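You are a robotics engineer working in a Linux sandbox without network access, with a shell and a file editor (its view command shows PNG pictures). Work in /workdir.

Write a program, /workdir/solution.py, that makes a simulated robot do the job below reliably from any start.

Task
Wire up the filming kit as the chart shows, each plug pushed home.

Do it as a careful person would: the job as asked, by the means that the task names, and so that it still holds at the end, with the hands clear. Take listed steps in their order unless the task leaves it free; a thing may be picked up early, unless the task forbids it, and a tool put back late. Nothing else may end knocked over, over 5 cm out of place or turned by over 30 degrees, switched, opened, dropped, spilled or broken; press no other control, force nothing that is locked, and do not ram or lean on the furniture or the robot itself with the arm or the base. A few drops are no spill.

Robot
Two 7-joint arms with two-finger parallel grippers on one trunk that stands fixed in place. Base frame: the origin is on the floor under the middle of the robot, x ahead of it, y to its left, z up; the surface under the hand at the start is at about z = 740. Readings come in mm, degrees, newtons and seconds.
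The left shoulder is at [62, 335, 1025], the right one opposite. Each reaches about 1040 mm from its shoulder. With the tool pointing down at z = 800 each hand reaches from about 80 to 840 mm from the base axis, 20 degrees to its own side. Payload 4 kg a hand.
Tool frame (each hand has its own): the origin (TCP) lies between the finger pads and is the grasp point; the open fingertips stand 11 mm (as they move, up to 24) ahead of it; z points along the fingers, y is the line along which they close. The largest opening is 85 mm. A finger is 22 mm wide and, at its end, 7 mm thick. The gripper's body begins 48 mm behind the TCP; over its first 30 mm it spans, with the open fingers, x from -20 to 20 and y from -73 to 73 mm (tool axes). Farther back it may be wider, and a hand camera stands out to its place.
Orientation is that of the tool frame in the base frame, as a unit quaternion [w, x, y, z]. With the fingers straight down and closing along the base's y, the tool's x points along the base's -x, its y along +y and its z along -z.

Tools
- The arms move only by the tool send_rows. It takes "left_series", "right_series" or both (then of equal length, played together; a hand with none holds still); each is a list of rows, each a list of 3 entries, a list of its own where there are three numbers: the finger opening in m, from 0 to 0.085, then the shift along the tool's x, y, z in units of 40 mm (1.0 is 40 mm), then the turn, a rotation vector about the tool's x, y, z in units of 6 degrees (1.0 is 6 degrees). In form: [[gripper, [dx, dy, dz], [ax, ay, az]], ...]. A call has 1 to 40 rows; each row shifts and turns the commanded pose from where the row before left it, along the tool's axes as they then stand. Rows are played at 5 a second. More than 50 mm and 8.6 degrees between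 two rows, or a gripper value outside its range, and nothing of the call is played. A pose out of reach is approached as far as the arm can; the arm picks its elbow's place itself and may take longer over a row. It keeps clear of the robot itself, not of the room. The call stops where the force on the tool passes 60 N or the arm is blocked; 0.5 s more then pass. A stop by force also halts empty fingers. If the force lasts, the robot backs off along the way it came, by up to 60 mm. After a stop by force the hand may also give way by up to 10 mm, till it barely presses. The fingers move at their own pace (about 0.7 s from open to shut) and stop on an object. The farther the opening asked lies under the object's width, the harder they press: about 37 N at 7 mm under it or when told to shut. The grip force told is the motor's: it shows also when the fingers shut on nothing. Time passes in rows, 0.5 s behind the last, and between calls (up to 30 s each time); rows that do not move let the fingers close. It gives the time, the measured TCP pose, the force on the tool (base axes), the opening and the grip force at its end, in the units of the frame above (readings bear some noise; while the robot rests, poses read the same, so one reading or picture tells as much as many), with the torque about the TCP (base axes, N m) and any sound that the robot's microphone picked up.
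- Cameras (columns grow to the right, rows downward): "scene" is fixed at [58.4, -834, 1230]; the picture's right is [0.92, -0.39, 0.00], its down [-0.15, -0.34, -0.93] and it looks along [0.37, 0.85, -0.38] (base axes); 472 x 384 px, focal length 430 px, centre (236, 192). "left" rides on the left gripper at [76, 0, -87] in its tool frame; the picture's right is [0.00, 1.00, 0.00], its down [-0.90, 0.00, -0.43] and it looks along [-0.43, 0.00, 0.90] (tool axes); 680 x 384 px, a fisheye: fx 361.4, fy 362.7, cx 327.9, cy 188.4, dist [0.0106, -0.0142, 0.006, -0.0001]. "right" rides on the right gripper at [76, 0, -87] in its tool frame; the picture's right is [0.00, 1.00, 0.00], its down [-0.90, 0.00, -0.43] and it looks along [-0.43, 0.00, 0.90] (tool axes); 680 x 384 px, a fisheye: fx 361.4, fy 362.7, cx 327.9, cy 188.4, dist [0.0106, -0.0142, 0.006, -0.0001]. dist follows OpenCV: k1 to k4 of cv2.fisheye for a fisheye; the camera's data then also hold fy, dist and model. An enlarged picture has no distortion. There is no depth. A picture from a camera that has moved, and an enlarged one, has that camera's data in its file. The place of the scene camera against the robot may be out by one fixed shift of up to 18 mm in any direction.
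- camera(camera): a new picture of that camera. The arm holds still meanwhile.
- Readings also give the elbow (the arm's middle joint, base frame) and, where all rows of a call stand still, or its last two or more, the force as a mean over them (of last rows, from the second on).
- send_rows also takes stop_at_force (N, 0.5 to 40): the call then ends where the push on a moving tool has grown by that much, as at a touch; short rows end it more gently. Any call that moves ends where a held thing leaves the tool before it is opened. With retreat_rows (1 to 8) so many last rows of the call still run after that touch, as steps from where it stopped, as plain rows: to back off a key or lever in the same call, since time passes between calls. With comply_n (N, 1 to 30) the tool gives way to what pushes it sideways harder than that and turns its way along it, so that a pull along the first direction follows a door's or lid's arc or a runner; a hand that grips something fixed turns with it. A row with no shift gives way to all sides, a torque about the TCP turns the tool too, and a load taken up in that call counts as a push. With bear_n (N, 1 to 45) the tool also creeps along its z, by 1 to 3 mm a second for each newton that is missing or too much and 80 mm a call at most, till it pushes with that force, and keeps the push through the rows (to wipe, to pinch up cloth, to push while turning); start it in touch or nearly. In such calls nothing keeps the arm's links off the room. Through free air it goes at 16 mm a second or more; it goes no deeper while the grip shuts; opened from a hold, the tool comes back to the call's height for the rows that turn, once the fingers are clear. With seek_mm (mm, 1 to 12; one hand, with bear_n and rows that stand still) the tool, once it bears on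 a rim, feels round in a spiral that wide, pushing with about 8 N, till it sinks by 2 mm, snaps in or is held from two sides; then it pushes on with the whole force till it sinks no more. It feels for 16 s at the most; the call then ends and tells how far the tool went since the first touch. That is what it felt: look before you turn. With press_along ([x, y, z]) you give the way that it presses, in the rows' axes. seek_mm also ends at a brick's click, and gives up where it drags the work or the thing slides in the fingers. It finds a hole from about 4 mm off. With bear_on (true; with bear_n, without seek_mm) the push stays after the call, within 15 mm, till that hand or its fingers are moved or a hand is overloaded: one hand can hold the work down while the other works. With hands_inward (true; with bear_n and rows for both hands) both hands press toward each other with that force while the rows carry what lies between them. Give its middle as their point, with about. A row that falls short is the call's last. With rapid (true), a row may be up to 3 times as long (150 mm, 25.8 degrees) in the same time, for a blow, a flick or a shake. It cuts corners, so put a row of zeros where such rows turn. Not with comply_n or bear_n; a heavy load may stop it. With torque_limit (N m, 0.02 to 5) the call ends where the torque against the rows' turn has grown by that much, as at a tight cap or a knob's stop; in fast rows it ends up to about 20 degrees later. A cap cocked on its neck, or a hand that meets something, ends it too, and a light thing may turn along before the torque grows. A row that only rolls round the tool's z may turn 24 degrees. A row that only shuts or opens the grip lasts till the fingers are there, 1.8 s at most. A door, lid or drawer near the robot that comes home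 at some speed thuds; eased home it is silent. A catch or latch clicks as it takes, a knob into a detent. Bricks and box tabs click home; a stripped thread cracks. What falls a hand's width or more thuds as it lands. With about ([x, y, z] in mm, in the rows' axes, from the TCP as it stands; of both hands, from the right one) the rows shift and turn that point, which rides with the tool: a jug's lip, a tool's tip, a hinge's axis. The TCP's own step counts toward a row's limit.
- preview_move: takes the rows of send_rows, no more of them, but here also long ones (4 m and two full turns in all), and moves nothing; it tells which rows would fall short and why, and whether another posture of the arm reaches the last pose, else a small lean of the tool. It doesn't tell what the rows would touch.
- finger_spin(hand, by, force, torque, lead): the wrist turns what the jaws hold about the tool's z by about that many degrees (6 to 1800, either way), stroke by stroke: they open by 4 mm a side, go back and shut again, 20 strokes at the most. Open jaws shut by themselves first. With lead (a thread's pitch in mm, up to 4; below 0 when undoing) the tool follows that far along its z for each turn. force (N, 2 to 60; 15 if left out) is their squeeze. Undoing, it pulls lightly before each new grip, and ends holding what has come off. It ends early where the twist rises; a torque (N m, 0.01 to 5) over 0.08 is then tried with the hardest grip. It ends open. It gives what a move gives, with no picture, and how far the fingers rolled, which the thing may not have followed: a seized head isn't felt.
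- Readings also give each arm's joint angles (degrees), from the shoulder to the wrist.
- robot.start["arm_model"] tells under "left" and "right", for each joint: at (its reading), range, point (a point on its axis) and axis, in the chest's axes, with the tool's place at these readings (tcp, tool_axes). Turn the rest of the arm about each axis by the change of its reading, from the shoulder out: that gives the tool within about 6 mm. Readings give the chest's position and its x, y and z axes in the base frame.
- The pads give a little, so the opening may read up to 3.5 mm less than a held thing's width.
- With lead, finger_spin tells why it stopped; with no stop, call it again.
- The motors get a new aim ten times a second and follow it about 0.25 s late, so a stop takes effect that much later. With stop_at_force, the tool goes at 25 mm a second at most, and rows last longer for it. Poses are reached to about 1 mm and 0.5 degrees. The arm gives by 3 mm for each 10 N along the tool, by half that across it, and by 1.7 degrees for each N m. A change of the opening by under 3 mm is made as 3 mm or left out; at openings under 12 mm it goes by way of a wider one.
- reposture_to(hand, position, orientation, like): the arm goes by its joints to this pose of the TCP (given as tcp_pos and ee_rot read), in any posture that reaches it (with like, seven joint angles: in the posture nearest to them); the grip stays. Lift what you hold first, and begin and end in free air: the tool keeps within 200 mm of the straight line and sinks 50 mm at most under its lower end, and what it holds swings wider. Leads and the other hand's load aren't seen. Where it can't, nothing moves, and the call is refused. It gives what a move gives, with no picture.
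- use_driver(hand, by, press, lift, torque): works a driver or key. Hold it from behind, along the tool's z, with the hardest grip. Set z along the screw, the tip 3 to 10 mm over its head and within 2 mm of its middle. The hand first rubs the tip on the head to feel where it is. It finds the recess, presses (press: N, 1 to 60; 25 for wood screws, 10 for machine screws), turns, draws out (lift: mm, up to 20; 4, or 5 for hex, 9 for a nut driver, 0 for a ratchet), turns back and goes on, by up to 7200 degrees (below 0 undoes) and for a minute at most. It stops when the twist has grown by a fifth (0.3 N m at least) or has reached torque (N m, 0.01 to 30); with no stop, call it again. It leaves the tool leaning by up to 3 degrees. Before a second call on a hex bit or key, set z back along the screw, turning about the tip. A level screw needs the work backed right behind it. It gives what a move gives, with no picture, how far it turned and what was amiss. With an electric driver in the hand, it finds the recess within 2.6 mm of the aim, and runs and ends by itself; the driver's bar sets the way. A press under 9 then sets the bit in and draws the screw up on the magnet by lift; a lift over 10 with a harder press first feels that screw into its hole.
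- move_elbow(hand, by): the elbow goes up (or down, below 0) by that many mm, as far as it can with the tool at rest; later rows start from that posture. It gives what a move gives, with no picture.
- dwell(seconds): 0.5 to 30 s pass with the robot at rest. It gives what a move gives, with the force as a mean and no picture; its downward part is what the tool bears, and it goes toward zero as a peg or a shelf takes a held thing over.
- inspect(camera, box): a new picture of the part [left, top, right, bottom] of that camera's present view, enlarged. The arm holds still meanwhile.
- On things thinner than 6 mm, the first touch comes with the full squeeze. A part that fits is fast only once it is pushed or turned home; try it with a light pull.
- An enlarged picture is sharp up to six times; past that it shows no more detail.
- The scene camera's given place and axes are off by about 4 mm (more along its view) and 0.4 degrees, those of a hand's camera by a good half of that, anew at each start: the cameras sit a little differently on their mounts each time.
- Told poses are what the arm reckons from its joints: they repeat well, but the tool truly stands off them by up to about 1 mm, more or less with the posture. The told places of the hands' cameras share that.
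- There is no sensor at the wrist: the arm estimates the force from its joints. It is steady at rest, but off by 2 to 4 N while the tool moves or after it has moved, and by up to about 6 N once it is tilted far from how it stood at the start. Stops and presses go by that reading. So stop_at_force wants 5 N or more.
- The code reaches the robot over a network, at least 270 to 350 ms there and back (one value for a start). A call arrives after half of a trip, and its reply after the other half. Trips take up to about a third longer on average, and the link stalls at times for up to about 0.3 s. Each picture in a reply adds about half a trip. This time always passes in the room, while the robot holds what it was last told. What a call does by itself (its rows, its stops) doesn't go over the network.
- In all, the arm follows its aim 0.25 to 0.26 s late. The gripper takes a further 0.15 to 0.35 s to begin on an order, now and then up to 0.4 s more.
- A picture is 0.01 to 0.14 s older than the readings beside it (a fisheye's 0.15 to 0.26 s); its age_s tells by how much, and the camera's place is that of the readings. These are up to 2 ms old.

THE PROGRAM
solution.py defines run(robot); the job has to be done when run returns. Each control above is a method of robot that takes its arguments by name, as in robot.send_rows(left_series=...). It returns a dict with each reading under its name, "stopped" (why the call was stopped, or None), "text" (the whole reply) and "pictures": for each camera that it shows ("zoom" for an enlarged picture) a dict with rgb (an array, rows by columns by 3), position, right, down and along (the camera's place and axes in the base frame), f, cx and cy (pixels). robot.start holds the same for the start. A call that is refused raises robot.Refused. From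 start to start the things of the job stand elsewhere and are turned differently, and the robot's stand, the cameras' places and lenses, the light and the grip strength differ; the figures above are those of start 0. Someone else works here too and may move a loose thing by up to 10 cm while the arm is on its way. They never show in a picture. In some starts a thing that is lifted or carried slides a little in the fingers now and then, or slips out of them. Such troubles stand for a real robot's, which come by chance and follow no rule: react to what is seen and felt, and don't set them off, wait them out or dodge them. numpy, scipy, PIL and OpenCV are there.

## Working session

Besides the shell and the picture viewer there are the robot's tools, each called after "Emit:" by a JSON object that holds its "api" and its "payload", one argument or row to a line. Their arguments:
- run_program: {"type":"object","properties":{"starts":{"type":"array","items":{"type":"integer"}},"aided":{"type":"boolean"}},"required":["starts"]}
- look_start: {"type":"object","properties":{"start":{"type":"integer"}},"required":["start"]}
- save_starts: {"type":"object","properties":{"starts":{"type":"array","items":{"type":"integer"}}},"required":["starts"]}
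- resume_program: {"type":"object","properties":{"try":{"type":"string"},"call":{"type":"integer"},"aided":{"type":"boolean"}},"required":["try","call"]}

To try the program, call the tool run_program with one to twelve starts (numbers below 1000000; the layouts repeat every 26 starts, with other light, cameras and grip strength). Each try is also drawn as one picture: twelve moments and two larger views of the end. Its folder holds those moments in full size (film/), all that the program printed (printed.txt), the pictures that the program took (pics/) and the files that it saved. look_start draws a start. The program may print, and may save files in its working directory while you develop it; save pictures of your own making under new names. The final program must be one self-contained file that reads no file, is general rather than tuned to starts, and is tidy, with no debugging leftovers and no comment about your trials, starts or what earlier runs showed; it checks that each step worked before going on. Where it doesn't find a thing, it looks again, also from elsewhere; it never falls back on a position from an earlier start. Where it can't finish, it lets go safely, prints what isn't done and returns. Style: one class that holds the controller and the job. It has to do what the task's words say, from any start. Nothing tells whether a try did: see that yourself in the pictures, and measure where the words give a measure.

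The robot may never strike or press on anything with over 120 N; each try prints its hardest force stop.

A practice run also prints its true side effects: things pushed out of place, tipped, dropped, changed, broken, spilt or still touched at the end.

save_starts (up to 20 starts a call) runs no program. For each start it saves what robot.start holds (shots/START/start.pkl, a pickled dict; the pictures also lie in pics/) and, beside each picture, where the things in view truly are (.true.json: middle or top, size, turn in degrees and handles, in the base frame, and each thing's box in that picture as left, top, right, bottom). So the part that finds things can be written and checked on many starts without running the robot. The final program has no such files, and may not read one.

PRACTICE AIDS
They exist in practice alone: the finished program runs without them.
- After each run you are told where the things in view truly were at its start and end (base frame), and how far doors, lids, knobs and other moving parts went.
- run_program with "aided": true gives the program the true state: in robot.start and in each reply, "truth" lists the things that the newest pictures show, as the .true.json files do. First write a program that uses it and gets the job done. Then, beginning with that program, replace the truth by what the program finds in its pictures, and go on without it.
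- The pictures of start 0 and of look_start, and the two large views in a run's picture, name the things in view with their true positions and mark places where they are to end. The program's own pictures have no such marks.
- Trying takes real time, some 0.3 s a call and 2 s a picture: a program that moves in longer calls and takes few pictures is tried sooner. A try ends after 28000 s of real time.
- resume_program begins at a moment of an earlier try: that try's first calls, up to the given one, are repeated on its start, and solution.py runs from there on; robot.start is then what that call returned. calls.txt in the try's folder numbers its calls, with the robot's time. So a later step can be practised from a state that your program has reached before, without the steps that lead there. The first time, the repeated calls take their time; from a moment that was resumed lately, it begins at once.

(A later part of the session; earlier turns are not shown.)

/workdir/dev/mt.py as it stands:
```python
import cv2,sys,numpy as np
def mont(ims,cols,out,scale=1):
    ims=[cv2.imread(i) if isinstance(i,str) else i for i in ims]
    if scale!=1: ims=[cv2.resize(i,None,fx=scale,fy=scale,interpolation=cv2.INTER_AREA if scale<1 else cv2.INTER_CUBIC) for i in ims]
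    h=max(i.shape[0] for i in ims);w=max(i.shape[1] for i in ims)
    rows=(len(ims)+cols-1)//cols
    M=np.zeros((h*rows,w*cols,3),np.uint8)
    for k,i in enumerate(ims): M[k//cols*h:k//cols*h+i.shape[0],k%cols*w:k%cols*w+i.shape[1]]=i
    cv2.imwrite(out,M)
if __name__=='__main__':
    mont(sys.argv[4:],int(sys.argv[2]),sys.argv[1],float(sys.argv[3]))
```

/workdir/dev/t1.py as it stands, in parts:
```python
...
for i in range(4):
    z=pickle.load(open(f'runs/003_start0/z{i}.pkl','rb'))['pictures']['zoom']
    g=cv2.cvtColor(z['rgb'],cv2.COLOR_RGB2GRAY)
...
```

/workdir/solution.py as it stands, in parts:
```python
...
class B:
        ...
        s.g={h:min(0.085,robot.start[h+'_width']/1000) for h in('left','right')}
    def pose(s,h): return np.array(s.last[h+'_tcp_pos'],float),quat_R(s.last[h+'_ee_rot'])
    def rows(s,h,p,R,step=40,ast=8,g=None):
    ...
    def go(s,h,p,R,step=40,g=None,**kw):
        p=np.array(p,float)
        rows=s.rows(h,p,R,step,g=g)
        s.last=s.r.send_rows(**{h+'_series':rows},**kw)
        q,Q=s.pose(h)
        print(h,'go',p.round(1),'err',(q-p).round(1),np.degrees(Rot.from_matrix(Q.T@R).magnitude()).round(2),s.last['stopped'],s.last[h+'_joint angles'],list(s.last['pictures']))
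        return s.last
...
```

View /workdir/v/c.png

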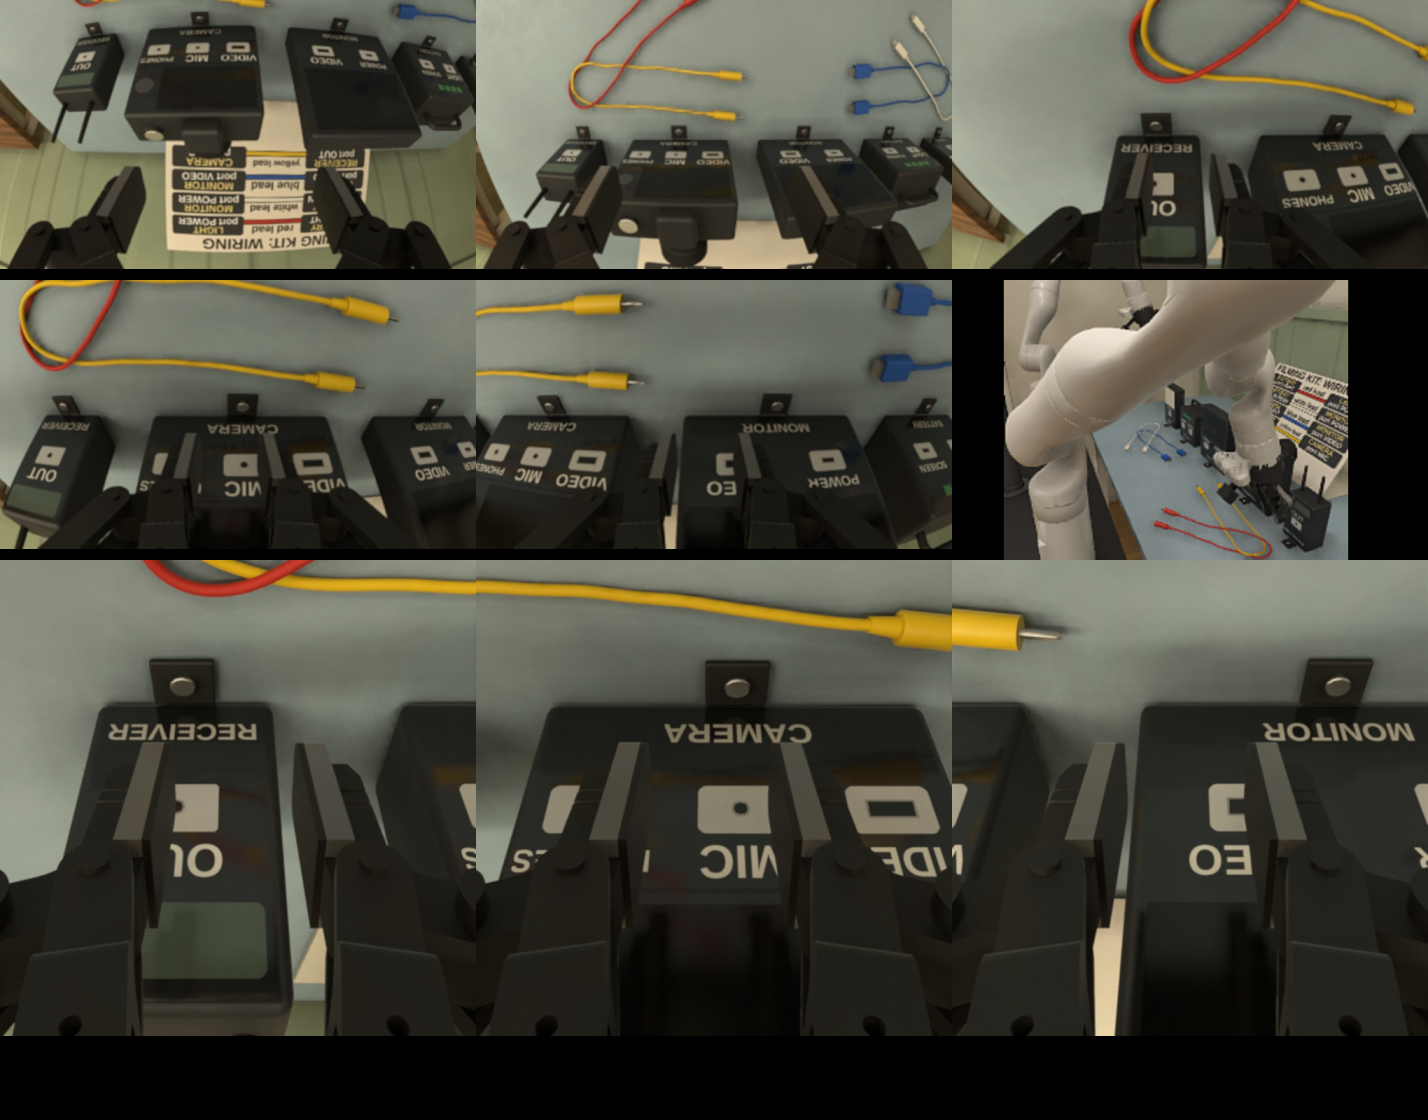

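```bash
cd /workdir; cat > dev/vis.py <<'E'
import numpy as np, cv2, pickle
from scipy.optimize import least_squares
from scipy.ndimage import map_coordinates
class View:
    def __init__(s,pic):
        s.rgb=pic['rgb']; s.pos=np.array(pic['position'],float)
        s.R=np.array([pic['right'],pic['down'],pic['along']],float).T
        s.f=np.array([pic['f'],pic.get('fy',pic['f'])]); s.c=np.array([pic['cx'],pic['cy']])
        s.k=np.array(pic['dist']) if pic.get('model')=='fisheye' else None
    def project(s,P):
        c=(np.asarray(P,float)-s.pos)@s.R
        if s.k is None: return c[...,:2]/c[...,2:]*s.f+s.c
        r=np.maximum(np.hypot(c[...,0],c[...,1]),1e-9); t=np.arctan2(r,c[...,2]); t2=t*t
        d=t*(1+t2*(s.k[0]+t2*(s.k[1]+t2*(s.k[2]+t2*s.k[3]))))
        return c[...,:2]*(d/r)[...,None]*s.f+s.c
    def rays(s,uv):
        m=(np.asarray(uv,float)-s.c)/s.f
        if s.k is None: c=np.concatenate([m,np.ones_like(m[...,:1])],-1)
        else:
            d=np.maximum(np.linalg.norm(m,axis=-1,keepdims=True),1e-9); t=d
            for _ in range(5):
                t2=t*t; t=d/(1+t2*(s.k[0]+t2*(s.k[1]+t2*(s.k[2]+t2*s.k[3]))))
            c=np.concatenate([m/d*np.sin(t),np.cos(t)],-1)
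        return c@s.R.T
    def on_plane(s,uv,axis,value):
        r=s.rays(uv); return s.pos+r*((value-s.pos[axis])/r[...,axis:axis+1])
    def sample(s,P):
        uv=s.project(P).astype(np.float32)
        return cv2.remap(s.rgb,uv[...,0],uv[...,1],cv2.INTER_LINEAR)
E
cat > dev/t3.py <<'E'
import sys; sys.path.insert(0,'dev')
from vis import *
from mt import mont
T=[((443,2),-173,12),((341,71),148,9),((402,-214),-5,6),((295,-263),37,6)]
ims=[]
for i,(c,yaw,top) in enumerate(T):
    v=View(pickle.load(open(f'runs/003_start0/q{i}.pkl','rb'))['pictures']['zoom'])
    a=np.radians(yaw+90); d=np.array([np.cos(a),np.sin(a),0]); n=np.array([-d[1],d[0],0])
    u,w=np.meshgrid(np.arange(-35,35,0.1),np.arange(-17,17,0.1))
    im=v.sample(np.array([*c,740+top])+u[...,None]*d+w[...,None]*n)[:,:,::-1].copy()
    for k in range(0,700,50): cv2.line(im,(k,0),(k,12),(0,0,0)); cv2.putText(im,str(k//10-35),(k,24),0,0.4,(0,0,0))
    for k in range(20,340,50): cv2.line(im,(0,k),(12,k),(0,0,0))
    ims.append(im)
mont(ims,2,'v/a.png')
E
python3 dev/t3.py
```

```text
(no output)
```

View /workdir/v/a.png

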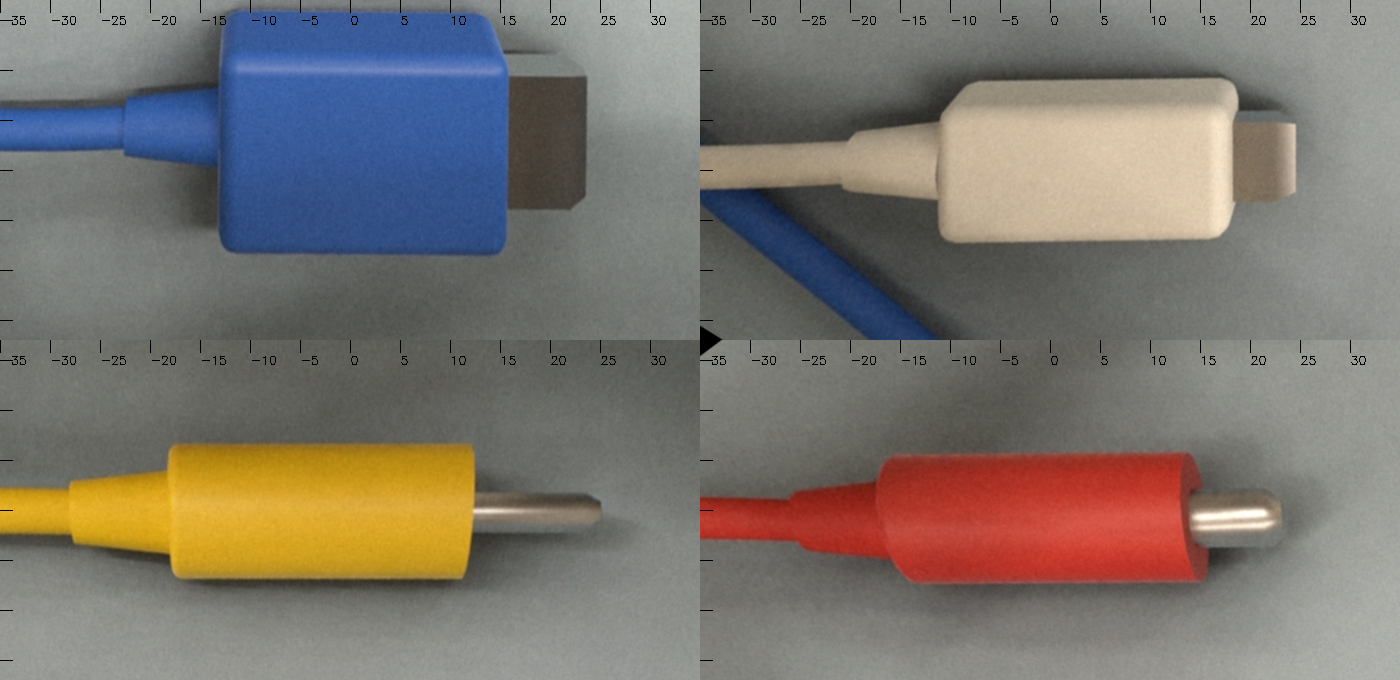

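```bash
cd /workdir; cat >> dev/vis.py <<'E'

PLATE=np.array([28.0,18.0]); PORT_Z=790.0
def plate_blobs(v):
    g=cv2.GaussianBlur(cv2.cvtColor(v.rgb,cv2.COLOR_RGB2GRAY),(0,0),0.6)
    out=[]
    for th in (60,75,90,110,135,160):
        cs,_=cv2.findContours((g>th).astype(np.uint8),cv2.RETR_LIST,cv2.CHAIN_APPROX_NONE)
        for c in cs:
            if len(c)<24 or cv2.contourArea(c,True)>0: continue
            uv=c[:,0].astype(float)
            if uv.min()<1 or uv[:,0].max()>g.shape[1]-2 or uv[:,1].max()>g.shape[0]-2: continue
            r=v.rays(uv.mean(0))
            if r[0]<0.2 or r[2]>-0.1: continue
            x=v.on_plane(uv.mean(0),2,PORT_Z)[0]
            P=v.on_plane(uv,0,x)[:,1:]; lo,hi=P.min(0),P.max(0)
            size=hi-lo
            if np.any(np.abs(size/PLATE-1)>0.22): continue
            if cv2.contourArea(P.astype(np.float32))<0.83*size.prod(): continue
            out.append(np.r_[x,(lo+hi)/2])
    res=[]
    while out:
        near=[p for p in out if np.linalg.norm(p-out[0])<12]; out=[p for p in out if np.linalg.norm(p-out[0])>=12]
        res.append(np.median(near,0))
    return sorted(res,key=lambda p:-p[1])
def plate_pts(par,ab):
    a=np.radians(par[3]); side=np.array([-np.sin(a),np.cos(a),0])
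    return par[:3]+ab[...,:1]*side+ab[...,1:]*np.array([0,0,1.])
def fit_plate(v,p,yaw=0.0):
    g=cv2.GaussianBlur(cv2.cvtColor(v.rgb,cv2.COLOR_RGB2GRAY).astype(np.float32),(0,0),1.0)
    w,h=PLATE/2; ab=[];nn=[]
    for sg in(-1,1):
        ab+=[(a,sg*h) for a in np.linspace(3-w,w-3,24)]+[(sg*w,b) for b in np.linspace(3-h,h-3,24)]
        nn+=[(0,sg)]*24+[(sg,0)]*24
    ab=np.array(ab);nn=np.array(nn,float); par=np.r_[p,yaw]
    for reach in(3.0,1.2,0.7):
        t=np.linspace(-reach,reach,61)
        uv=v.project(plate_pts(par,ab[:,None]+t[None,:,None]*nn[:,None]))
        prof=map_coordinates(g,[uv[...,1],uv[...,0]],order=1,mode='nearest')
        drop=np.maximum(prof[:,:-1]-prof[:,1:],0); wgt=np.maximum(drop-0.4*drop.max(1,keepdims=True),0)+1e-9
        off=(wgt*(t[1:]+t[:-1])/2).sum(1)/wgt.sum(1)
        rays=v.rays(v.project(plate_pts(par,ab+off[:,None]*nn)))
        def res(q):
            a=np.radians(q[3]); n=np.array([np.cos(a),np.sin(a),0]); side=np.array([-n[1],n[0],0])
            P=v.pos+rays*(((q[:3]-v.pos)@n)/(rays@n))[:,None]-q[:3]
            return ((np.c_[P@side,P[:,2]]-ab)*nn).sum(1)
        sol=least_squares(res,par,loss='cauchy',f_scale=reach/8); par=sol.x
    return par,np.mean(np.abs(sol.fun)<0.15),np.median(np.abs(sol.fun))
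E
cat > dev/t4.py <<'E'
import sys; sys.path.insert(0,'dev')
from vis import *
np.set_printoptions(suppress=True)
for f in ['003_start0/z0','003_start0/z1','003_start0/z2','003_start0/z3','004_start0/s0','004_start0/s1','004_start0/w300','004_start0/w150']:
    v=View(list(pickle.load(open(f'runs/{f}.pkl','rb'))['pictures'].values())[0])
    for p in plate_blobs(v):
        q=fit_plate(v,p); print(f,p.round(1),q[0].round(2),round(q[1],2),q[2].round(3))
E
python3 dev/t4.py
```

```text
003_start0/z0 [502.  243.6 789.8] [500.67 243.36 790.72   0.04] 1.0 0.033
003_start0/z1 [502.2 113.7 789.8] [500.87 113.5  790.44  -0.09] 1.0 0.023
003_start0/z1 [502.5  53.7 789.8] [500.78  54.04 790.61   0.64] 1.0 0.019
003_start0/z2 [503.  -61.2 789.8] [501.09 -61.33 790.64   0.14] 1.0 0.031
003_start0/z3 [ 502.6 -241.1  789.8] [ 501.18 -240.99  790.45    0.62] 1.0 0.029
004_start0/s0 [496.2  54.9 789.8] [490.65  46.8  795.83   0.39] 1.0 0.018
004_start0/s0 [496.5 -60.1 789.7] [491.73 -64.33 794.99   0.31] 1.0 0.018
004_start0/s0 [ 496.8 -129.9  789.6] [ 491.86 -132.67  794.91    0.31] 1.0 0.022
004_start0/s0 [ 497.2 -239.4  789.7] [ 492.86 -239.82  794.27    0.16] 1.0 0.018
004_start0/s0 [ 497.4 -289.7  789.7] [ 494.25 -289.03  792.88    0.07] 1.0 0.009
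004_start0/s0 [ 497.6 -339.6  789.7] [ 492.35 -337.42  795.56    0.56] 1.0 0.013
004_start0/s0 [ 497.9 -449.4  789.8] [ 494.93 -446.75  792.86   -0.85] 1.0 0.018
004_start0/s1 [498.4  58.1 789.7] [494.25  50.59 796.27   0.36] 1.0 0.015
004_start0/s1 [498.6 -58.4 790. ] [494.7  -62.47 795.96   0.48] 1.0 0.013
004_start0/s1 [ 498.6 -128.7  790. ] [ 493.28 -132.4   798.23    0.48] 1.0 0.02
004_start0/s1 [ 499.2 -239.5  790. ] [ 494.34 -239.68  796.97    0.22] 1.0 0.013
004_start0/s1 [ 499.1 -289.8  789.7] [ 495.79 -289.    794.56   -1.05] 1.0 0.008
004_start0/s1 [ 499. -340.  790.] [ 495.39 -338.15  795.73   -0.55] 1.0 0.012
004_start0/s1 [ 499.3 -450.7  790.2] [ 497.41 -448.49  792.54   -0.8 ] 1.0 0.014
004_start0/w300 [ 499.  -127.4  789.9] [ 493.76 -133.39  793.17    0.26] 1.0 0.008
004_start0/w300 [ 499.1 -238.8  789.7] [ 494.26 -240.75  792.78   -0.6 ] 0.93 0.02
004_start0/w300 [ 499.1 -291.6  789.8] [ 493.95 -289.63  792.92    0.11] 0.8 0.021
004_start0/w300 [ 499.1 -450.8  789.8] [ 494.68 -446.34  792.56    0.08] 1.0 0.005
004_start0/w150 [498.2  58.  789.9] [492.36  49.81 793.54   0.17] 1.0 0.013
004_start0/w150 [498.4 -58.4 789.8] [493.83 -61.16 792.61  -0.2 ] 1.0 0.012
004_start0/w150 [ 498.5 -240.3  789.7] [ 493.97 -237.57  792.65    0.6 ] 1.0 0.014
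004_start0/w150 [ 498.5 -290.6  789.8] [ 493.55 -286.    792.97    0.32] 1.0 0.006
004_start0/w150 [ 498.5 -340.9  789.8] [ 493.26 -334.25  793.17    0.03] 1.0 0.009
```

```bash
cd /workdir; cat > dev/base.py <<'E'
import numpy as np, cv2, pickle
from scipy.spatial.transform import Rotation as Rot
np.set_printoptions(suppress=True,linewidth=200)
def quat_R(q): return Rot.from_quat([q[1],q[2],q[3],q[0]]).as_matrix()
def R_quat(R):
    x,y,z,w=Rot.from_matrix(R).as_quat(); return [float(w),float(x),float(y),float(z)]
def tool_R(yaw,tilt):
    return Rot.from_euler('z',yaw,degrees=True).as_matrix()@Rot.from_euler('y',180-tilt,degrees=True).as_matrix()
def wrap(a): return (a+180)%360-180
def sols(h,p,R,psi):
    sg=1 if h=='left' else -1
    S=np.array([60,sg*335,1025.]); L1,L2,L3=420.8,314.3,309.5
    W=p-R[:,2]*L3; d=W-S; n=np.linalg.norm(d); u=d/n
    a=(L1**2-L2**2+n*n)/(2*n); r=np.sqrt(max(0,L1**2-a*a))
    up=np.array([0,0,1.])-u[2]*u; up/=np.linalg.norm(up); side=np.cross(up,u)
    E=S+a*u+r*(np.cos(np.radians(psi))*up+sg*np.sin(np.radians(psi))*side)
    z1=(E-S)/L1; z2=(W-E)/L2; y=np.cross(z1,z2); j4=np.degrees(np.arctan2(np.linalg.norm(y),z1@z2)); y/=np.linalg.norm(y)
    R3=np.c_[np.cross(y,z1),y,z1]; e=Rot.from_matrix(R3).as_euler('ZYZ',degrees=True)
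    R4=np.c_[np.cross(y,z2),y,z2]; w=Rot.from_matrix(R4.T@R@np.diag([-1,-1,1])).as_euler('ZYZ',degrees=True)
    return np.array([-sg*e[0],e[1],sg*e[2],j4,wrap(sg*w[0]+180),-w[1],wrap(sg*w[2]+180)])
class B:
    def __init__(s,robot):
        s.r=robot; s.last=robot.start; s.n=0
        s.g={h:min(0.085,robot.start[h+'_width']/1000) for h in('left','right')}
        s.cmd={h:s.pose(h) for h in s.g}
    def pose(s,h): return np.array(s.last[h+'_tcp_pos'],float),quat_R(s.last[h+'_ee_rot'])
    def home(s,h,p=None,R=None):
        sg=1 if h=='left' else -1
        p=np.array([420,sg*330,1100.]) if p is None else np.array(p,float);R=tool_R(0,10) if R is None else R
        s.last=s.r.reposture_to(hand=h,position=p.tolist(),orientation=R_quat(R),like=sols(h,p,R,35).tolist()); s.cmd[h]=(p,R); s.show(h,'home')
    def rows(s,h,p,R,step=40,ast=8,g=None):
        p0,R0=s.cmd[h]
        rv=Rot.from_matrix(R0.T@R).as_rotvec()
        n=int(max(1,np.ceil(np.linalg.norm(p-p0)/step),np.ceil(np.degrees(np.linalg.norm(rv))/ast)))
        if g is not None: s.g[h]=g
        out=[];Rc=R0
        for i in range(n):
            out.append([s.g[h],(Rc.T@(p-p0)/n/40).tolist(),(np.degrees(rv)/n/6).tolist()])
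            Rc=Rc@Rot.from_rotvec(rv/n).as_matrix()
        return out
    def show(s,h,tag):
        q,Q=s.pose(h);p,R=s.cmd[h];L=s.last
        extra=[l for l in L['text'].split('\n') if not l.startswith(('left','right','chest','clock'))]
        print(L['clock'],h,tag,p.round(1),'err',(q-p).round(1),np.degrees(Rot.from_matrix(Q@R.T).as_rotvec()).round(1),'F',L[h+'_ft_force'],'w',L[h+'_width'],L[h+'_gripper_force'],np.round(L[h+'_joint angles']),extra)
    def go(s,h,p,R=None,step=40,g=None,hold=0,**kw):
        p=np.array(p,float); R=s.cmd[h][1] if R is None else R
        rows=s.rows(h,p,R,step,g=g)+[[s.g[h],[0,0,0],[0,0,0]]]*hold
        s.last=s.r.send_rows(**{h+'_series':rows},**kw); s.cmd[h]=(p,R); s.show(h,'go')
        if s.last['stopped'] or 'bear_n' in kw: s.cmd[h]=(s.pose(h)[0],R)
        return s.last
    def save(s,name,rep):
        pickle.dump(dict(rep,state={k:v for k,v in s.last.items() if k!='pictures'}),open(name+'.pkl','wb'))
    def zoom(s,h,P,half,name=None):
        p,R=s.pose(h)
        cam=dict(rgb=None,position=p+R@[76,0,-87],right=R[:,1],down=R@[-.902,0,-.431],along=R@[-.431,0,.902],f=361.4,fy=362.7,cx=328,cy=188.4,model='fisheye',dist=[0.0106,-0.0142,0.006,0])
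        u,v=View(cam).project(P)
        r=s.r.inspect(camera=h,box=[int(u-half),int(v-half),int(u+half),int(v+half)])
        if name: s.save(name,r)
        return View(r['pictures']['zoom'])
def heading(yaw): return np.array([np.cos(np.radians(yaw)),np.sin(np.radians(yaw)),0])
UP=np.array([0,0,1.])
E
cat > dev/ex3.py <<'E'
def truth_plug(b,name,near):
    T=[t for t in b.r.camera(camera='scene')['truth'] if t['name']==name]
    print([(t['centre'],t['yaw'],t['tilt']) for t in T])
    return min(T,key=lambda t:np.linalg.norm(np.array(t['centre'][:2])-near))
def pick(b,h,name,near,tip,thick,tilt=20):
    t=truth_plug(b,name,near); yaw=wrap(t['yaw']+90); d=heading(yaw)
    c=np.array(t['centre'],float)+d*(10-tip)/2; c[2]=740+thick/2
    R=tool_R(yaw,tilt); corner=c-11.5*d; corner[2]=741.2
    p=corner-R@[11,0,24.5]
    b.go(h,p+[0,0,130],R,g=0.035); b.go(h,p+[0,0,30]); b.go(h,p,step=6)
    b.zoom(h,c,80,name[0]+'_open')
    b.go(h,p,g=0.0)
    q,Q=b.pose(h); print('in hand',Q.T@(c-q))
    b.zoom(h,c,60,name[0]+'_shut')
    b.go(h,p+[0,0,90],step=15)
    return Q.T@(c-q)
def run(robot):
    b=B(robot); b.home('left'); b.home('right'); h='right'
    ih=pick(b,h,'yellow plug',[402,-214],14,12)
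    R=tool_R(0,20); port=np.array([499,-291,790.]); d=heading(0)
    b.go(h,port-d*(29+25)-R@ih+[0,0,40],R,step=20)
    par=fit_plate(b.zoom(h,port,70,'y_port'),port); print(par); port=par[0][:3]
    p=port-d*(29+10)-R@ih
    b.go(h,p,R,step=10); q,Q=b.pose(h)
    b.zoom(h,q+Q@ih,60,'y_pre')
    b.save('y_scene',robot.inspect(camera='scene',box=[290,240,380,330]))
    truth_plug(b,'yellow plug',port[:2])
    b.go(h,p+d*28,step=1.5,stop_at_force=8)
    truth_plug(b,'yellow plug',port[:2])
    for k in range(8):
        b.go(h,b.cmd[h][0]+d*1.5,hold=2)
        if abs(b.last[h+'_ft_force'][0])>35: break
    truth_plug(b,'yellow plug',port[:2])
    q,Q=b.pose(h); b.zoom(h,q+Q@ih,60,'y_in')
    b.go(h,b.cmd[h][0]-d*4,hold=2)
    b.go(h,b.cmd[h][0],g=0.03)
    b.go(h,b.cmd[h][0]+[-20,0,40],step=10)
    b.zoom(h,port-d*15,70,'y_done')
    truth_plug(b,'yellow plug',port[:2])
    b.go(h,[380,-250,1000],tool_R(0,0)); robot.camera(camera=h)
E
cat dev/vis.py dev/base.py dev/ex3.py > solution.py
```

```text
(no output)
```

Emit:
{"api": "run_program", "payload": {
  "starts": [0],
  "aided": true
}}

```text
start 0: the program ran to its end; ended at 73 s after 35 calls; force stops 0; side effects: none; picture: runs/005_start0/film.png
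truly, at the start (base frame, mm): red lead middle [367.0, -380.0, 744.0]; red plug middle [259.0, -297.0, 746.0], turned 43.0 degrees; red plug middle [295.0, -263.0, 746.0], turned 37.0 degrees; white lead middle [388.0, 201.0, 744.0]; white plug middle [289.0, 108.0, 744.0], turned 150.0 degrees; white plug middle [341.0, 71.0, 745.0], turned 148.0 degrees; blue lead middle [392.0, 130.0, 744.0]; blue plug middle [383.0, -9.0, 746.0], turned -170.0 degrees; blue plug middle [443.0, 2.0, 746.0], turned -173.0 degrees; yellow lead middle [417.0, -354.0, 744.0]; yellow plug middle [402.0, -214.0, 746.0], turned -5.0 degrees; yellow plug middle [461.0, -221.0, 746.0], turned -7.0 degrees; wiring chart middle [769.0, -164.0, 873.0], turned -94.0 degrees
truly, at the end (base frame, mm): red lead middle [361.0, -386.0, 745.0]; red plug middle [259.0, -298.0, 746.0], turned 42.0 degrees; red plug middle [294.0, -265.0, 746.0], turned 32.0 degrees; white lead middle [388.0, 201.0, 744.0]; white plug middle [289.0, 108.0, 744.0], turned 150.0 degrees; white plug middle [341.0, 71.0, 745.0], turned 148.0 degrees; blue lead middle [392.0, 130.0, 744.0]; blue plug middle [383.0, -9.0, 746.0], turned -170.0 degrees; blue plug middle [443.0, 2.0, 746.0], turned -173.0 degrees; yellow lead middle [418.0, -355.0, 751.0]; yellow plug middle [481.0, -290.0, 790.0], turned -90.0 degrees; yellow plug middle [461.0, -219.0, 746.0], turned -2.0 degrees; wiring chart middle [769.0, -164.0, 873.0], turned -94.0 degrees
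39725007))
44.9 right go [ 446.3 -291.4  813.9] err [ 0.2  0.3 -0.5] [-0.  -0.   0.1] F [1.0, -1.5, -0.1] w 11.9 36.2 [-33.  42. -58. 134. -85. -38. -99.] []
[([458.0, -292.0, 792.0], -90.0, 90), ([461.0, -219.0, 746.0], -2.0, 90)]
50.3 right go [ 474.3 -291.4  813.9] err [-12.8   0.5   0. ] [-0.  -0.   0.2] F [-0.7, -1.5, 1.9] w 11.9 36.7 [-33.  42. -57. 132. -87. -38. -95.] ["stopped in row 14 (right hand): the force on the tool changed by as much as was asked; the commanded pose now lies on the row's line, as far along as the tool got"]
[([473.0, -292.0, 792.0], -90.0, 90), ([461.0, -219.0, 746.0], -2.0, 90)]
52.3 right go [ 463.  -290.9  813.9] err [-1.5 -0.3 -0.1] [0.1 0.1 0.2] F [-3.5, -0.7, 2.4] w 11.9 36.9 [-33.  42. -57. 132. -88. -37. -95.] []
53.8 right go [ 464.5 -290.9  813.9] err [-2.8 -0.2 -0.4] [0.1 0.3 0.2] F [-5.4, -1.0, 2.4] w 11.9 36.6 [-33.  42. -57. 132. -88. -37. -94.] []
55.3 right go [ 466.  -290.9  813.9] err [-4.2 -0.3 -0.4] [0.1 0.5 0.2] F [-6.8, -0.8, 2.0] w 11.9 36.7 [-33.  42. -57. 131. -88. -37. -94.] []
56.8 right go [ 467.5 -290.9  813.9] err [-1.6  1.3 -0.3] [0.3 0.2 0.4] F [-3.1, 1.3, 1.5] w 11.9 36.7 [-33.  42. -57. 131. -88. -37. -94.] []
58.3 right go [ 469.  -290.9  813.9] err [-1.7  1.1 -0.1] [0.3 0.2 0.5] F [-3.4, 2.1, 2.1] w 11.9 37.1 [-33.  42. -57. 131. -88. -37. -93.] []
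59.8 right go [ 470.5 -290.9  813.9] err [-1.6  1.4 -0.5] [0.1 0.2 0.5] F [-3.1, 0.7, 1.8] w 11.9 36.6 [-33.  42. -57. 130. -89. -37. -93.] []
61.3 right go [ 472.  -290.9  813.9] err [-3.   1.3 -0.4] [0.3 0.3 0.5] F [-3.4, 1.4, 0.0] w 11.9 36.8 [-33.  42. -57. 130. -89. -37. -92.] []
62.7 right go [ 473.5 -290.9  813.9] err [-4.2  1.3 -0.3] [0.3 0.5 0.5] F [-7.3, 1.2, 1.3] w 11.9 37.1 [-33.  42. -57. 130. -90. -37. -92.] []
[([481.0, -290.0, 791.0], -90.0, 87), ([461.0, -219.0, 746.0], -2.0, 90)]
65.3 right go [ 469.5 -290.9  813.9] err [-0.4  1.3 -0.5] [0.3 0.1 0.5] F [1.0, 1.8, -1.8] w 11.9 37.2 [-33.  42. -57. 130. -88. -37. -93.] []
67.2 right go [ 469.5 -290.9  813.9] err [-0.3  1.3 -0.5] [0.4 0.1 0.5] F [0.7, -1.6, 1.2] w 30.4 0.0 [-33.  42. -57. 130. -88. -37. -93.] []
69.1 right go [ 449.5 -290.9  853.9] err [-0.2 -0.7  0.4] [ 0.3 -0.   0.1] F [0.3, 0.8, 1.0] w 30.4 0.0 [ -38.   34.  -63.  131. -101.  -36.  -84.] []
[([481.0, -290.0, 790.0], -90.0, 91), ([461.0, -219.0, 746.0], -2.0, 90)]
72.2 right go [ 380. -250. 1000.] err [-0.6 -1.   1. ] [-0.1 -0.2  0.1] F [2.1, -2.1, 0.3] w 30.4 0.0 [ -47.   34.  -93.  108. -145.  -77.  -56.] []
```

```bash
cd /workdir; d=$(ls -d runs/* | tail -1); echo $d; head -22 $d/printed.txt | cut -c1-330; python3 dev/mt.py v/a.png 4 0.6 $d/pics/*zoom.png $(ls $d/pics/*right.png | tail -1)
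```

```text
runs/005_start0
11.5 left home [ 420.  330. 1100.] err [-0.1  0.2  0.4] [ 0.   0.1 -0.1] F [-0.6, -1.9, -0.2] w 85.1 0.0 [ -73.   24. -100.   97. -152.  -79.  -30.] []
27.4 right home [ 420. -330. 1100.] err [0.  0.4 0.1] [ 0.  -0.2  0. ] F [0.1, 0.2, 1.2] w 85.1 0.0 [ -74.   23. -100.   97. -152.  -79.  -30.] []
[([402.0, -214.0, 746.0], -5.0, 90), ([461.0, -221.0, 746.0], -7.0, 90)]
31.0 right go [ 401.  -225.5  898. ] err [ 0.  -0.  -0.8] [ 0.1 -0.1  0.4] F [-0.8, -0.8, 1.6] w 35.6 0.1 [ -51.   60.  -95.  120. -125.  -61.   20.] []
32.7 right go [ 401.  -225.5  798. ] err [-0.2 -0.2  0.2] [ 0.  -0.1  0. ] F [0.0, -1.1, 1.3] w 35.6 0.0 [ -47.   68.  -81.  126. -108.  -51.   12.] []
34.6 right go [ 401.  -225.5  768. ] err [ 0.2 -0.   0.2] [ 0.1 -0.1  0.1] F [0.4, -1.2, 2.8] w 35.6 0.1 [ -45.   70.  -76.  127. -102.  -48.   10.] []
36.8 right go [ 401.  -225.5  768. ] err [ 0.2 -0.   0.3] [ 0.1 -0.1  0.1] F [0.4, -1.1, 3.0] w 11.9 37.1 [ -45.   70.  -76.  127. -102.  -48.    9.] []
in hand [-1.298104    0.23391591 24.21438322]
39.5 right go [ 401.  -225.5  858. ] err [-0.1 -0.8  0.7] [ 0.1 -0.1  0.1] F [-0.1, -0.4, 1.0] w 11.9 37.0 [ -50.   63.  -90.  123. -119.  -56.   17.] []
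42.6 right go [ 435.5 -291.2  852.3] err [ 0.2 -0.1  0.9] [ 0.  -0.1  0. ] F [0.0, -0.3, 1.4] w 11.9 36.4 [-39.  35. -65. 134. -99. -37. -87.] []
(array([ 494.82030694, -291.1380326 ,  791.58145229,   -3.54731197]), np.float64(0.3645833333333333), np.float64(0.21700014239725007))
44.9 right go [ 446.3 -291.4  813.9] err [ 0.2  0.3 -0.5] [-0.  -0.   0.1] F [1.0, -1.5, -0.1] w 11.9 36.2 [-33.  42. -58. 134. -85. -38. -99.] []
[([458.0, -292.0, 792.0], -90.0, 90), ([461.0, -219.0, 746.0], -2.0, 90)]
50.3 right go [ 474.3 -291.4  813.9] err [-12.8   0.5   0. ] [-0.  -0.   0.2] F [-0.7, -1.5, 1.9] w 11.9 36.7 [-33.  42. -57. 132. -87. -38. -95.] ["stopped in row 14 (right hand): the force on the tool changed by as much as was asked; the commanded pose now lies on the row's line, as far along as the tool got"]
[([473.0, -292.0, 792.0], -90.0, 90), ([461.0, -219.0, 746.0], -2.0, 90)]
52.3 right go [ 463.  -290.9  813.9] err [-1.5 -0.3 -0.1] [0.1 0.1 0.2] F [-3.5, -0.7, 2.4] w 11.9 36.9 [-33.  42. -57. 132. -88. -37. -95.] []
53.8 right go [ 464.5 -290.9  813.9] err [-2.8 -0.2 -0.4] [0.1 0.3 0.2] F [-5.4, -1.0, 2.4] w 11.9 36.6 [-33.  42. -57. 132. -88. -37. -94.] []
55.3 right go [ 466.  -290.9  813.9] err [-4.2 -0.3 -0.4] [0.1 0.5 0.2] F [-6.8, -0.8, 2.0] w 11.9 36.7 [-33.  42. -57. 131. -88. -37. -94.] []
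56.8 right go [ 467.5 -290.9  813.9] err [-1.6  1.3 -0.3] [0.3 0.2 0.4] F [-3.1, 1.3, 1.5] w 11.9 36.7 [-33.  42. -57. 131. -88. -37. -94.] []
58.3 right go [ 469.  -290.9  813.9] err [-1.7  1.1 -0.1] [0.3 0.2 0.5] F [-3.4, 2.1, 2.1] w 11.9 37.1 [-33.  42. -57. 131. -88. -37. -93.] []
59.8 right go [ 470.5 -290.9  813.9] err [-1.6  1.4 -0.5] [0.1 0.2 0.5] F [-3.1, 0.7, 1.8] w 11.9 36.6 [-33.  42. -57. 130. -89. -37. -93.] []
61.3 right go [ 472.  -290.9  813.9] err [-3.   1.3 -0.4] [0.3 0.3 0.5] F [-3.4, 1.4, 0.0] w 11.9 36.8 [-33.  42. -57. 130. -89. -37. -92.] []
```

View /workdir/v/a.png

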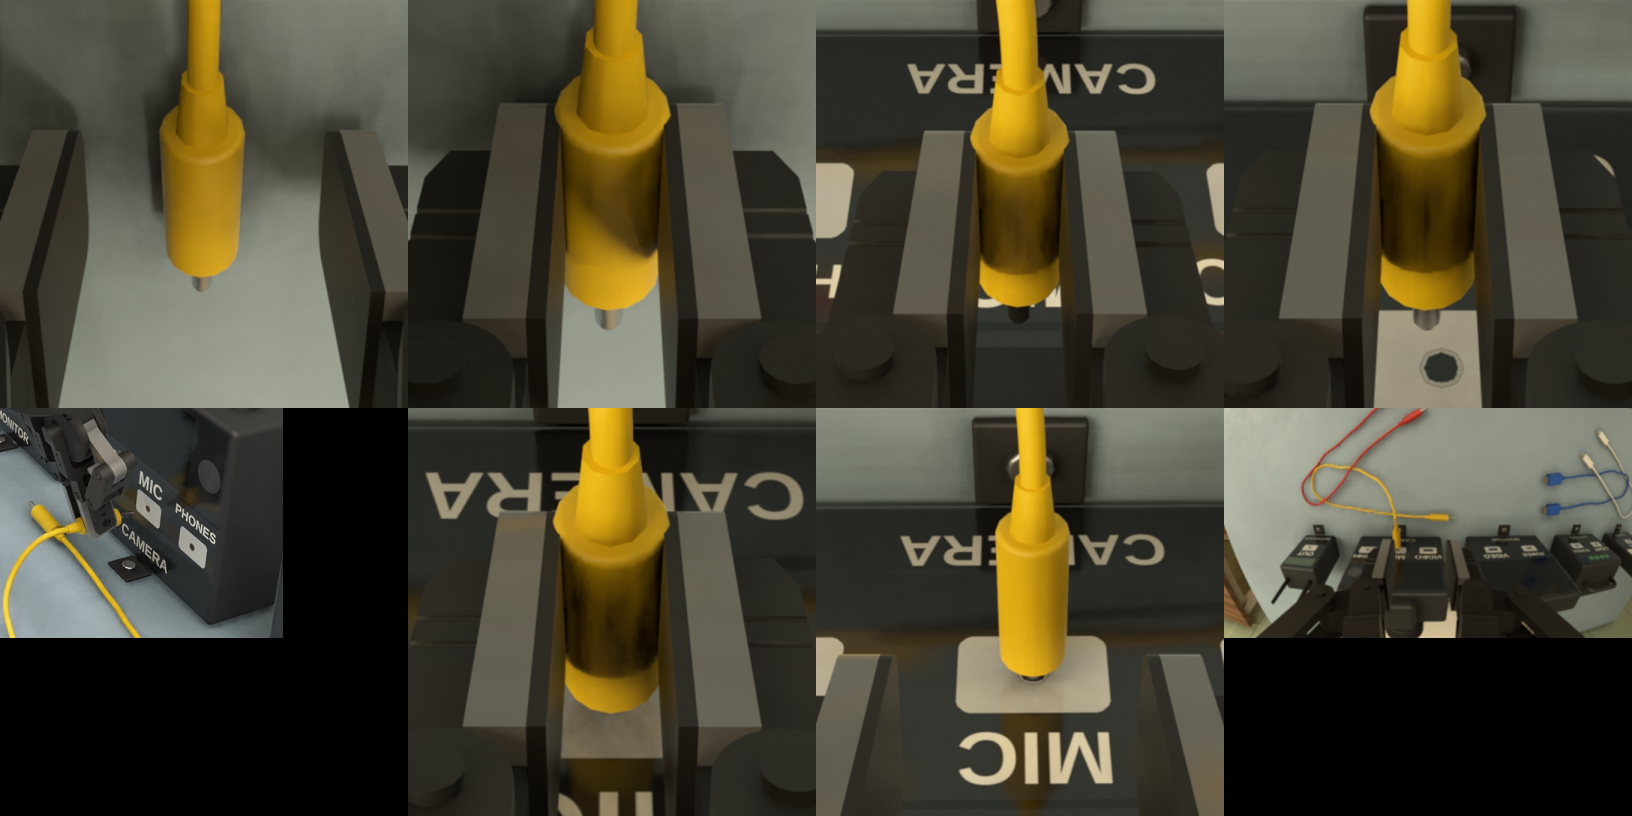

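```bash
cd /workdir; cat > dev/ex4.py <<'E'
K=dict(yellow=(14,12,12),red=(10,12,12),white=(6.5,9,14),blue=(9,11.5,20))
def truth_plug(b,name,near):
    T=[t for t in b.r.camera(camera='scene')['truth'] if t['name']==name+' plug']
    print('   T',[(t['centre'],t['yaw'],t['tilt']) for t in T])
    return min(T,key=lambda t:np.linalg.norm(np.array(t['centre'][:2])-near))
def pick(b,h,name,near,dy=0,tilt=20):
    tip,thick,wide=K[name]; b.n+=1; tag=f'{b.n}{name}'
    t=truth_plug(b,name,near); yaw=wrap(t['yaw']+90); d=heading(yaw)
    c=np.array(t['centre'],float)+d*(10-tip)/2; c[2]=740+thick/2
    yaw+=dy; d=heading(yaw)
    R=tool_R(yaw,tilt); corner=c-11.5*d; corner[2]=741.2
    p=corner-R@[11,0,24.5]
    b.go(h,[p[0]-40,p[1],950],tool_R(yaw/2,tilt),g=(wide+18+abs(dy)*0.4)/1000); b.go(h,[p[0],p[1],950],R);  b.go(h,p+[0,0,50]); b.zoom(h,c,80,tag+'_hover'); b.go(h,p,step=6,stop_at_force=10)
    b.go(h,p,g=0.0)
    q,Q=b.pose(h)
    b.zoom(h,c,60,tag+'_shut')
    b.go(h,p+[-20,0,110],step=15)
    return Q.T@(c-q),tag
def insert(b,h,name,ih,tag,port,mode):
    tip=K[name][0]
    R=tool_R(0,20); d=heading(0)
    p=port-d*(15+tip+10)-R@ih
    b.go(h,p+[-50,0,90],R,step=20); q,Q=b.pose(h); b.zoom(h,q+Q@ih,60,tag+'_up')
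    b.go(h,p+[-20,0,0],R,step=15); b.go(h,p,R,step=8); q,Q=b.pose(h)
    b.zoom(h,q+Q@ih,60,tag+'_pre')
    truth_plug(b,name,port[:2])
    if mode=='rows':
        b.go(h,p+d*8,step=2)
        for k in range(20):
            b.go(h,b.cmd[h][0]+d*2,hold=2)
            if abs(b.last[h+'_ft_force'][0])>40: break
    elif mode=='stop':
        b.go(h,p+d*(10+tip+15),step=1,stop_at_force=40)
    else:
        b.go(h,p+d*8,step=2)
        b.go(h,b.cmd[h][0],hold=3,bear_n=40,seek_mm=4,press_along=(R.T@d).tolist())
    truth_plug(b,name,port[:2])
    q,Q=b.pose(h); b.zoom(h,q+Q@ih,60,tag+'_in')
    b.go(h,q,hold=2)
    b.go(h,b.cmd[h][0],g=(K[name][2]+16)/1000)
    b.go(h,b.cmd[h][0]+[-12,0,30],step=10)
    b.zoom(h,port-d*15,70,tag+'_done')
    truth_plug(b,name,port[:2])
    b.go(h,b.cmd[h][0]+[-40,0,130])
def run(robot):
    b=B(robot); b.home('left'); b.home('right'); h='right'
    P=lambda y: np.array([500,y,790.])
    def park(h):
        b.go(h,[420,330 if h=='left' else -330,1100],tool_R(0,10)); b.save(f'{b.n}over',robot.camera(camera=h))
    insert(b,h,'yellow',*pick(b,h,'yellow',[461,-221],dy=-45),P(-290),'rows')
    insert(b,h,'yellow',*pick(b,h,'yellow',[402,-214]),P(-450),'seek')
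    park(h); h='left'
    insert(b,h,'blue',*pick(b,h,'blue',[443,2],dy=30),P(-240),'rows')
    insert(b,h,'blue',*pick(b,h,'blue',[383,-9]),P(-130),'stop')
    insert(b,h,'white',*pick(b,h,'white',[341,71]),P(-60),'rows')
    insert(b,h,'white',*pick(b,h,'white',[289,108]),P(55),'seek')
    park(h)
E
cat dev/vis.py dev/base.py dev/ex4.py > solution.py
```

```text
(no output)
```

Emit:
{"api": "run_program", "payload": {
  "starts": [0],
  "aided": true
}}

```text
start 0: the program crashed; ended at 238 s after 139 calls; force stops 0; side effects: none; picture: runs/006_start0/film.png
truly, at the start (base frame, mm): red lead middle [367.0, -380.0, 744.0]; red plug middle [259.0, -297.0, 746.0], turned 43.0 degrees; red plug middle [295.0, -263.0, 746.0], turned 37.0 degrees; white lead middle [388.0, 201.0, 744.0]; white plug middle [289.0, 108.0, 744.0], turned 150.0 degrees; white plug middle [341.0, 71.0, 745.0], turned 148.0 degrees; blue lead middle [392.0, 130.0, 744.0]; blue plug middle [383.0, -9.0, 746.0], turned -170.0 degrees; blue plug middle [443.0, 2.0, 746.0], turned -173.0 degrees; yellow lead middle [417.0, -354.0, 744.0]; yellow plug middle [402.0, -214.0, 746.0], turned -5.0 degrees; yellow plug middle [461.0, -221.0, 746.0], turned -7.0 degrees; wiring chart middle [769.0, -164.0, 873.0], turned -94.0 degrees
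truly, at the end (base frame, mm): red lead middle [343.0, -402.0, 744.0]; red plug middle [258.0, -296.0, 746.0], turned 34.0 degrees; red plug middle [292.0, -274.0, 746.0], turned 27.0 degrees; white lead middle [387.0, 199.0, 743.0]; white plug middle [289.0, 108.0, 744.0], turned 150.0 degrees; white plug middle [337.0, 69.0, 744.0], turned 145.0 degrees; blue lead middle [409.0, -138.0, 743.0]; blue plug middle [268.0, -37.0, 746.0], turned 82.0 degrees; blue plug middle [468.0, -268.0, 747.0], turned -89.0 degrees; yellow lead middle [392.0, -376.0, 751.0]; yellow plug middle [487.0, -450.0, 790.0], turned -90.0 degrees; yellow plug middle [460.0, -222.0, 746.0], turned -33.0 degrees; wiring chart middle [769.0, -164.0, 873.0], turned -94.0 degrees
stops so far: 1']
212.3 left go [257.  -38.3 878. ] err [-8.8 19.4 14.2] [ -2.9   3.6 -62.1] F [-1.6, -0.1, -0.7] w 0.0 29.5 [  55.   37.  -10.   88. -176.  -76. -175.] ['stops so far: 1']
217.6 left go [ 422.7 -110.8  914.2] err [-158.6  -88.6   13.8] [ -2.3   3.3 -61.8] F [-2.6, 0.9, -3.0] w 0.0 29.5 [  37.   40.  -53.   93. -135.  -48.  -43.] ['stops so far: 1']
220.3 left go [ 452.7 -110.8  824.2] err [-180.4 -115.6   13.1] [ -2.3   3.5 -61.7] F [-1.9, 0.6, -0.7] w 0.0 30.1 [  43.   49.  -44.   93. -127.  -40.  -49.] ['stops so far: 1']
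221.8 left go [ 472.7 -110.8  824.2] err [-192.  -133.    12.4] [ -2.3   3.5 -61.7] F [-1.9, -0.1, -0.9] w 0.0 29.8 [  43.   51.  -45.   89. -127.  -42.  -47.] ['stops so far: 1']
   T [([268.0, -37.0, 746.0], 82.0, 90), ([468.0, -268.0, 747.0], -89.0, 86)]
230.7 left go [ 506.7 -110.8  824.2] err [-210.  -161.7   12.9] [ -2.3   3.4 -61.7] F [-5.1, 0.4, -1.1] w 0.0 29.9 [  44.   54.  -45.   81. -128.  -45.  -43.] ['stops so far: 1']
   T [([268.0, -37.0, 746.0], 82.0, 90), ([468.0, -268.0, 747.0], -89.0, 86)]
234.5 left go [ 296.7 -272.5  837.1] err [-240.2  109.5   29.4] [ -2.3   3.4 -61.7] F [-1.7, -0.5, -2.4] w 0.0 29.7 [  66.   34.  -41.  111. -124.  -37.  -82.] ['stops so far: 1']
236.2 left go [ 296.7 -272.5  837.1] err [-240.1  109.4   29.4] [ -2.3   3.4 -61.7] F [-1.7, -0.5, -2.4] w 36.0 0.0 [  66.   34.  -41.  111. -124.  -37.  -82.] ['stops so far: 1']
237.8 left go [ 284.7 -272.5  867.1] err [-232.1  119.8   29.9] [ -2.3   3.4 -61.6] F [-1.7, 0.0, -1.7] w 36.0 0.1 [  64.   31.  -45.  110. -129.  -40.  -78.] ['stops so far: 1']
Traceback (most recent call last):
  File "solution.py", line 191, in run
    insert(b,h,'blue',*pick(b,h,'blue',[383,-9]),P(-130),'stop')
    ~~~~~~^^^^^^^^^^^^^^^^^^^^^^^^^^^^^^^^^^^^^^^^^^^^^^^^^^^^^^
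  File "solution.py", line 179, in insert
    b.zoom(h,port-d*15,70,tag+'_done')
    ~~~~~~^^^^^^^^^^^^^^^^^^^^^^^^^^^^
  File "solution.py", line 133, in zoom
    r=s.r.inspect(camera=h,box=[int(u-half),int(v-half),int(u+half),int(v+half)])
Refused: 727 is not a number from 0 to 680
```

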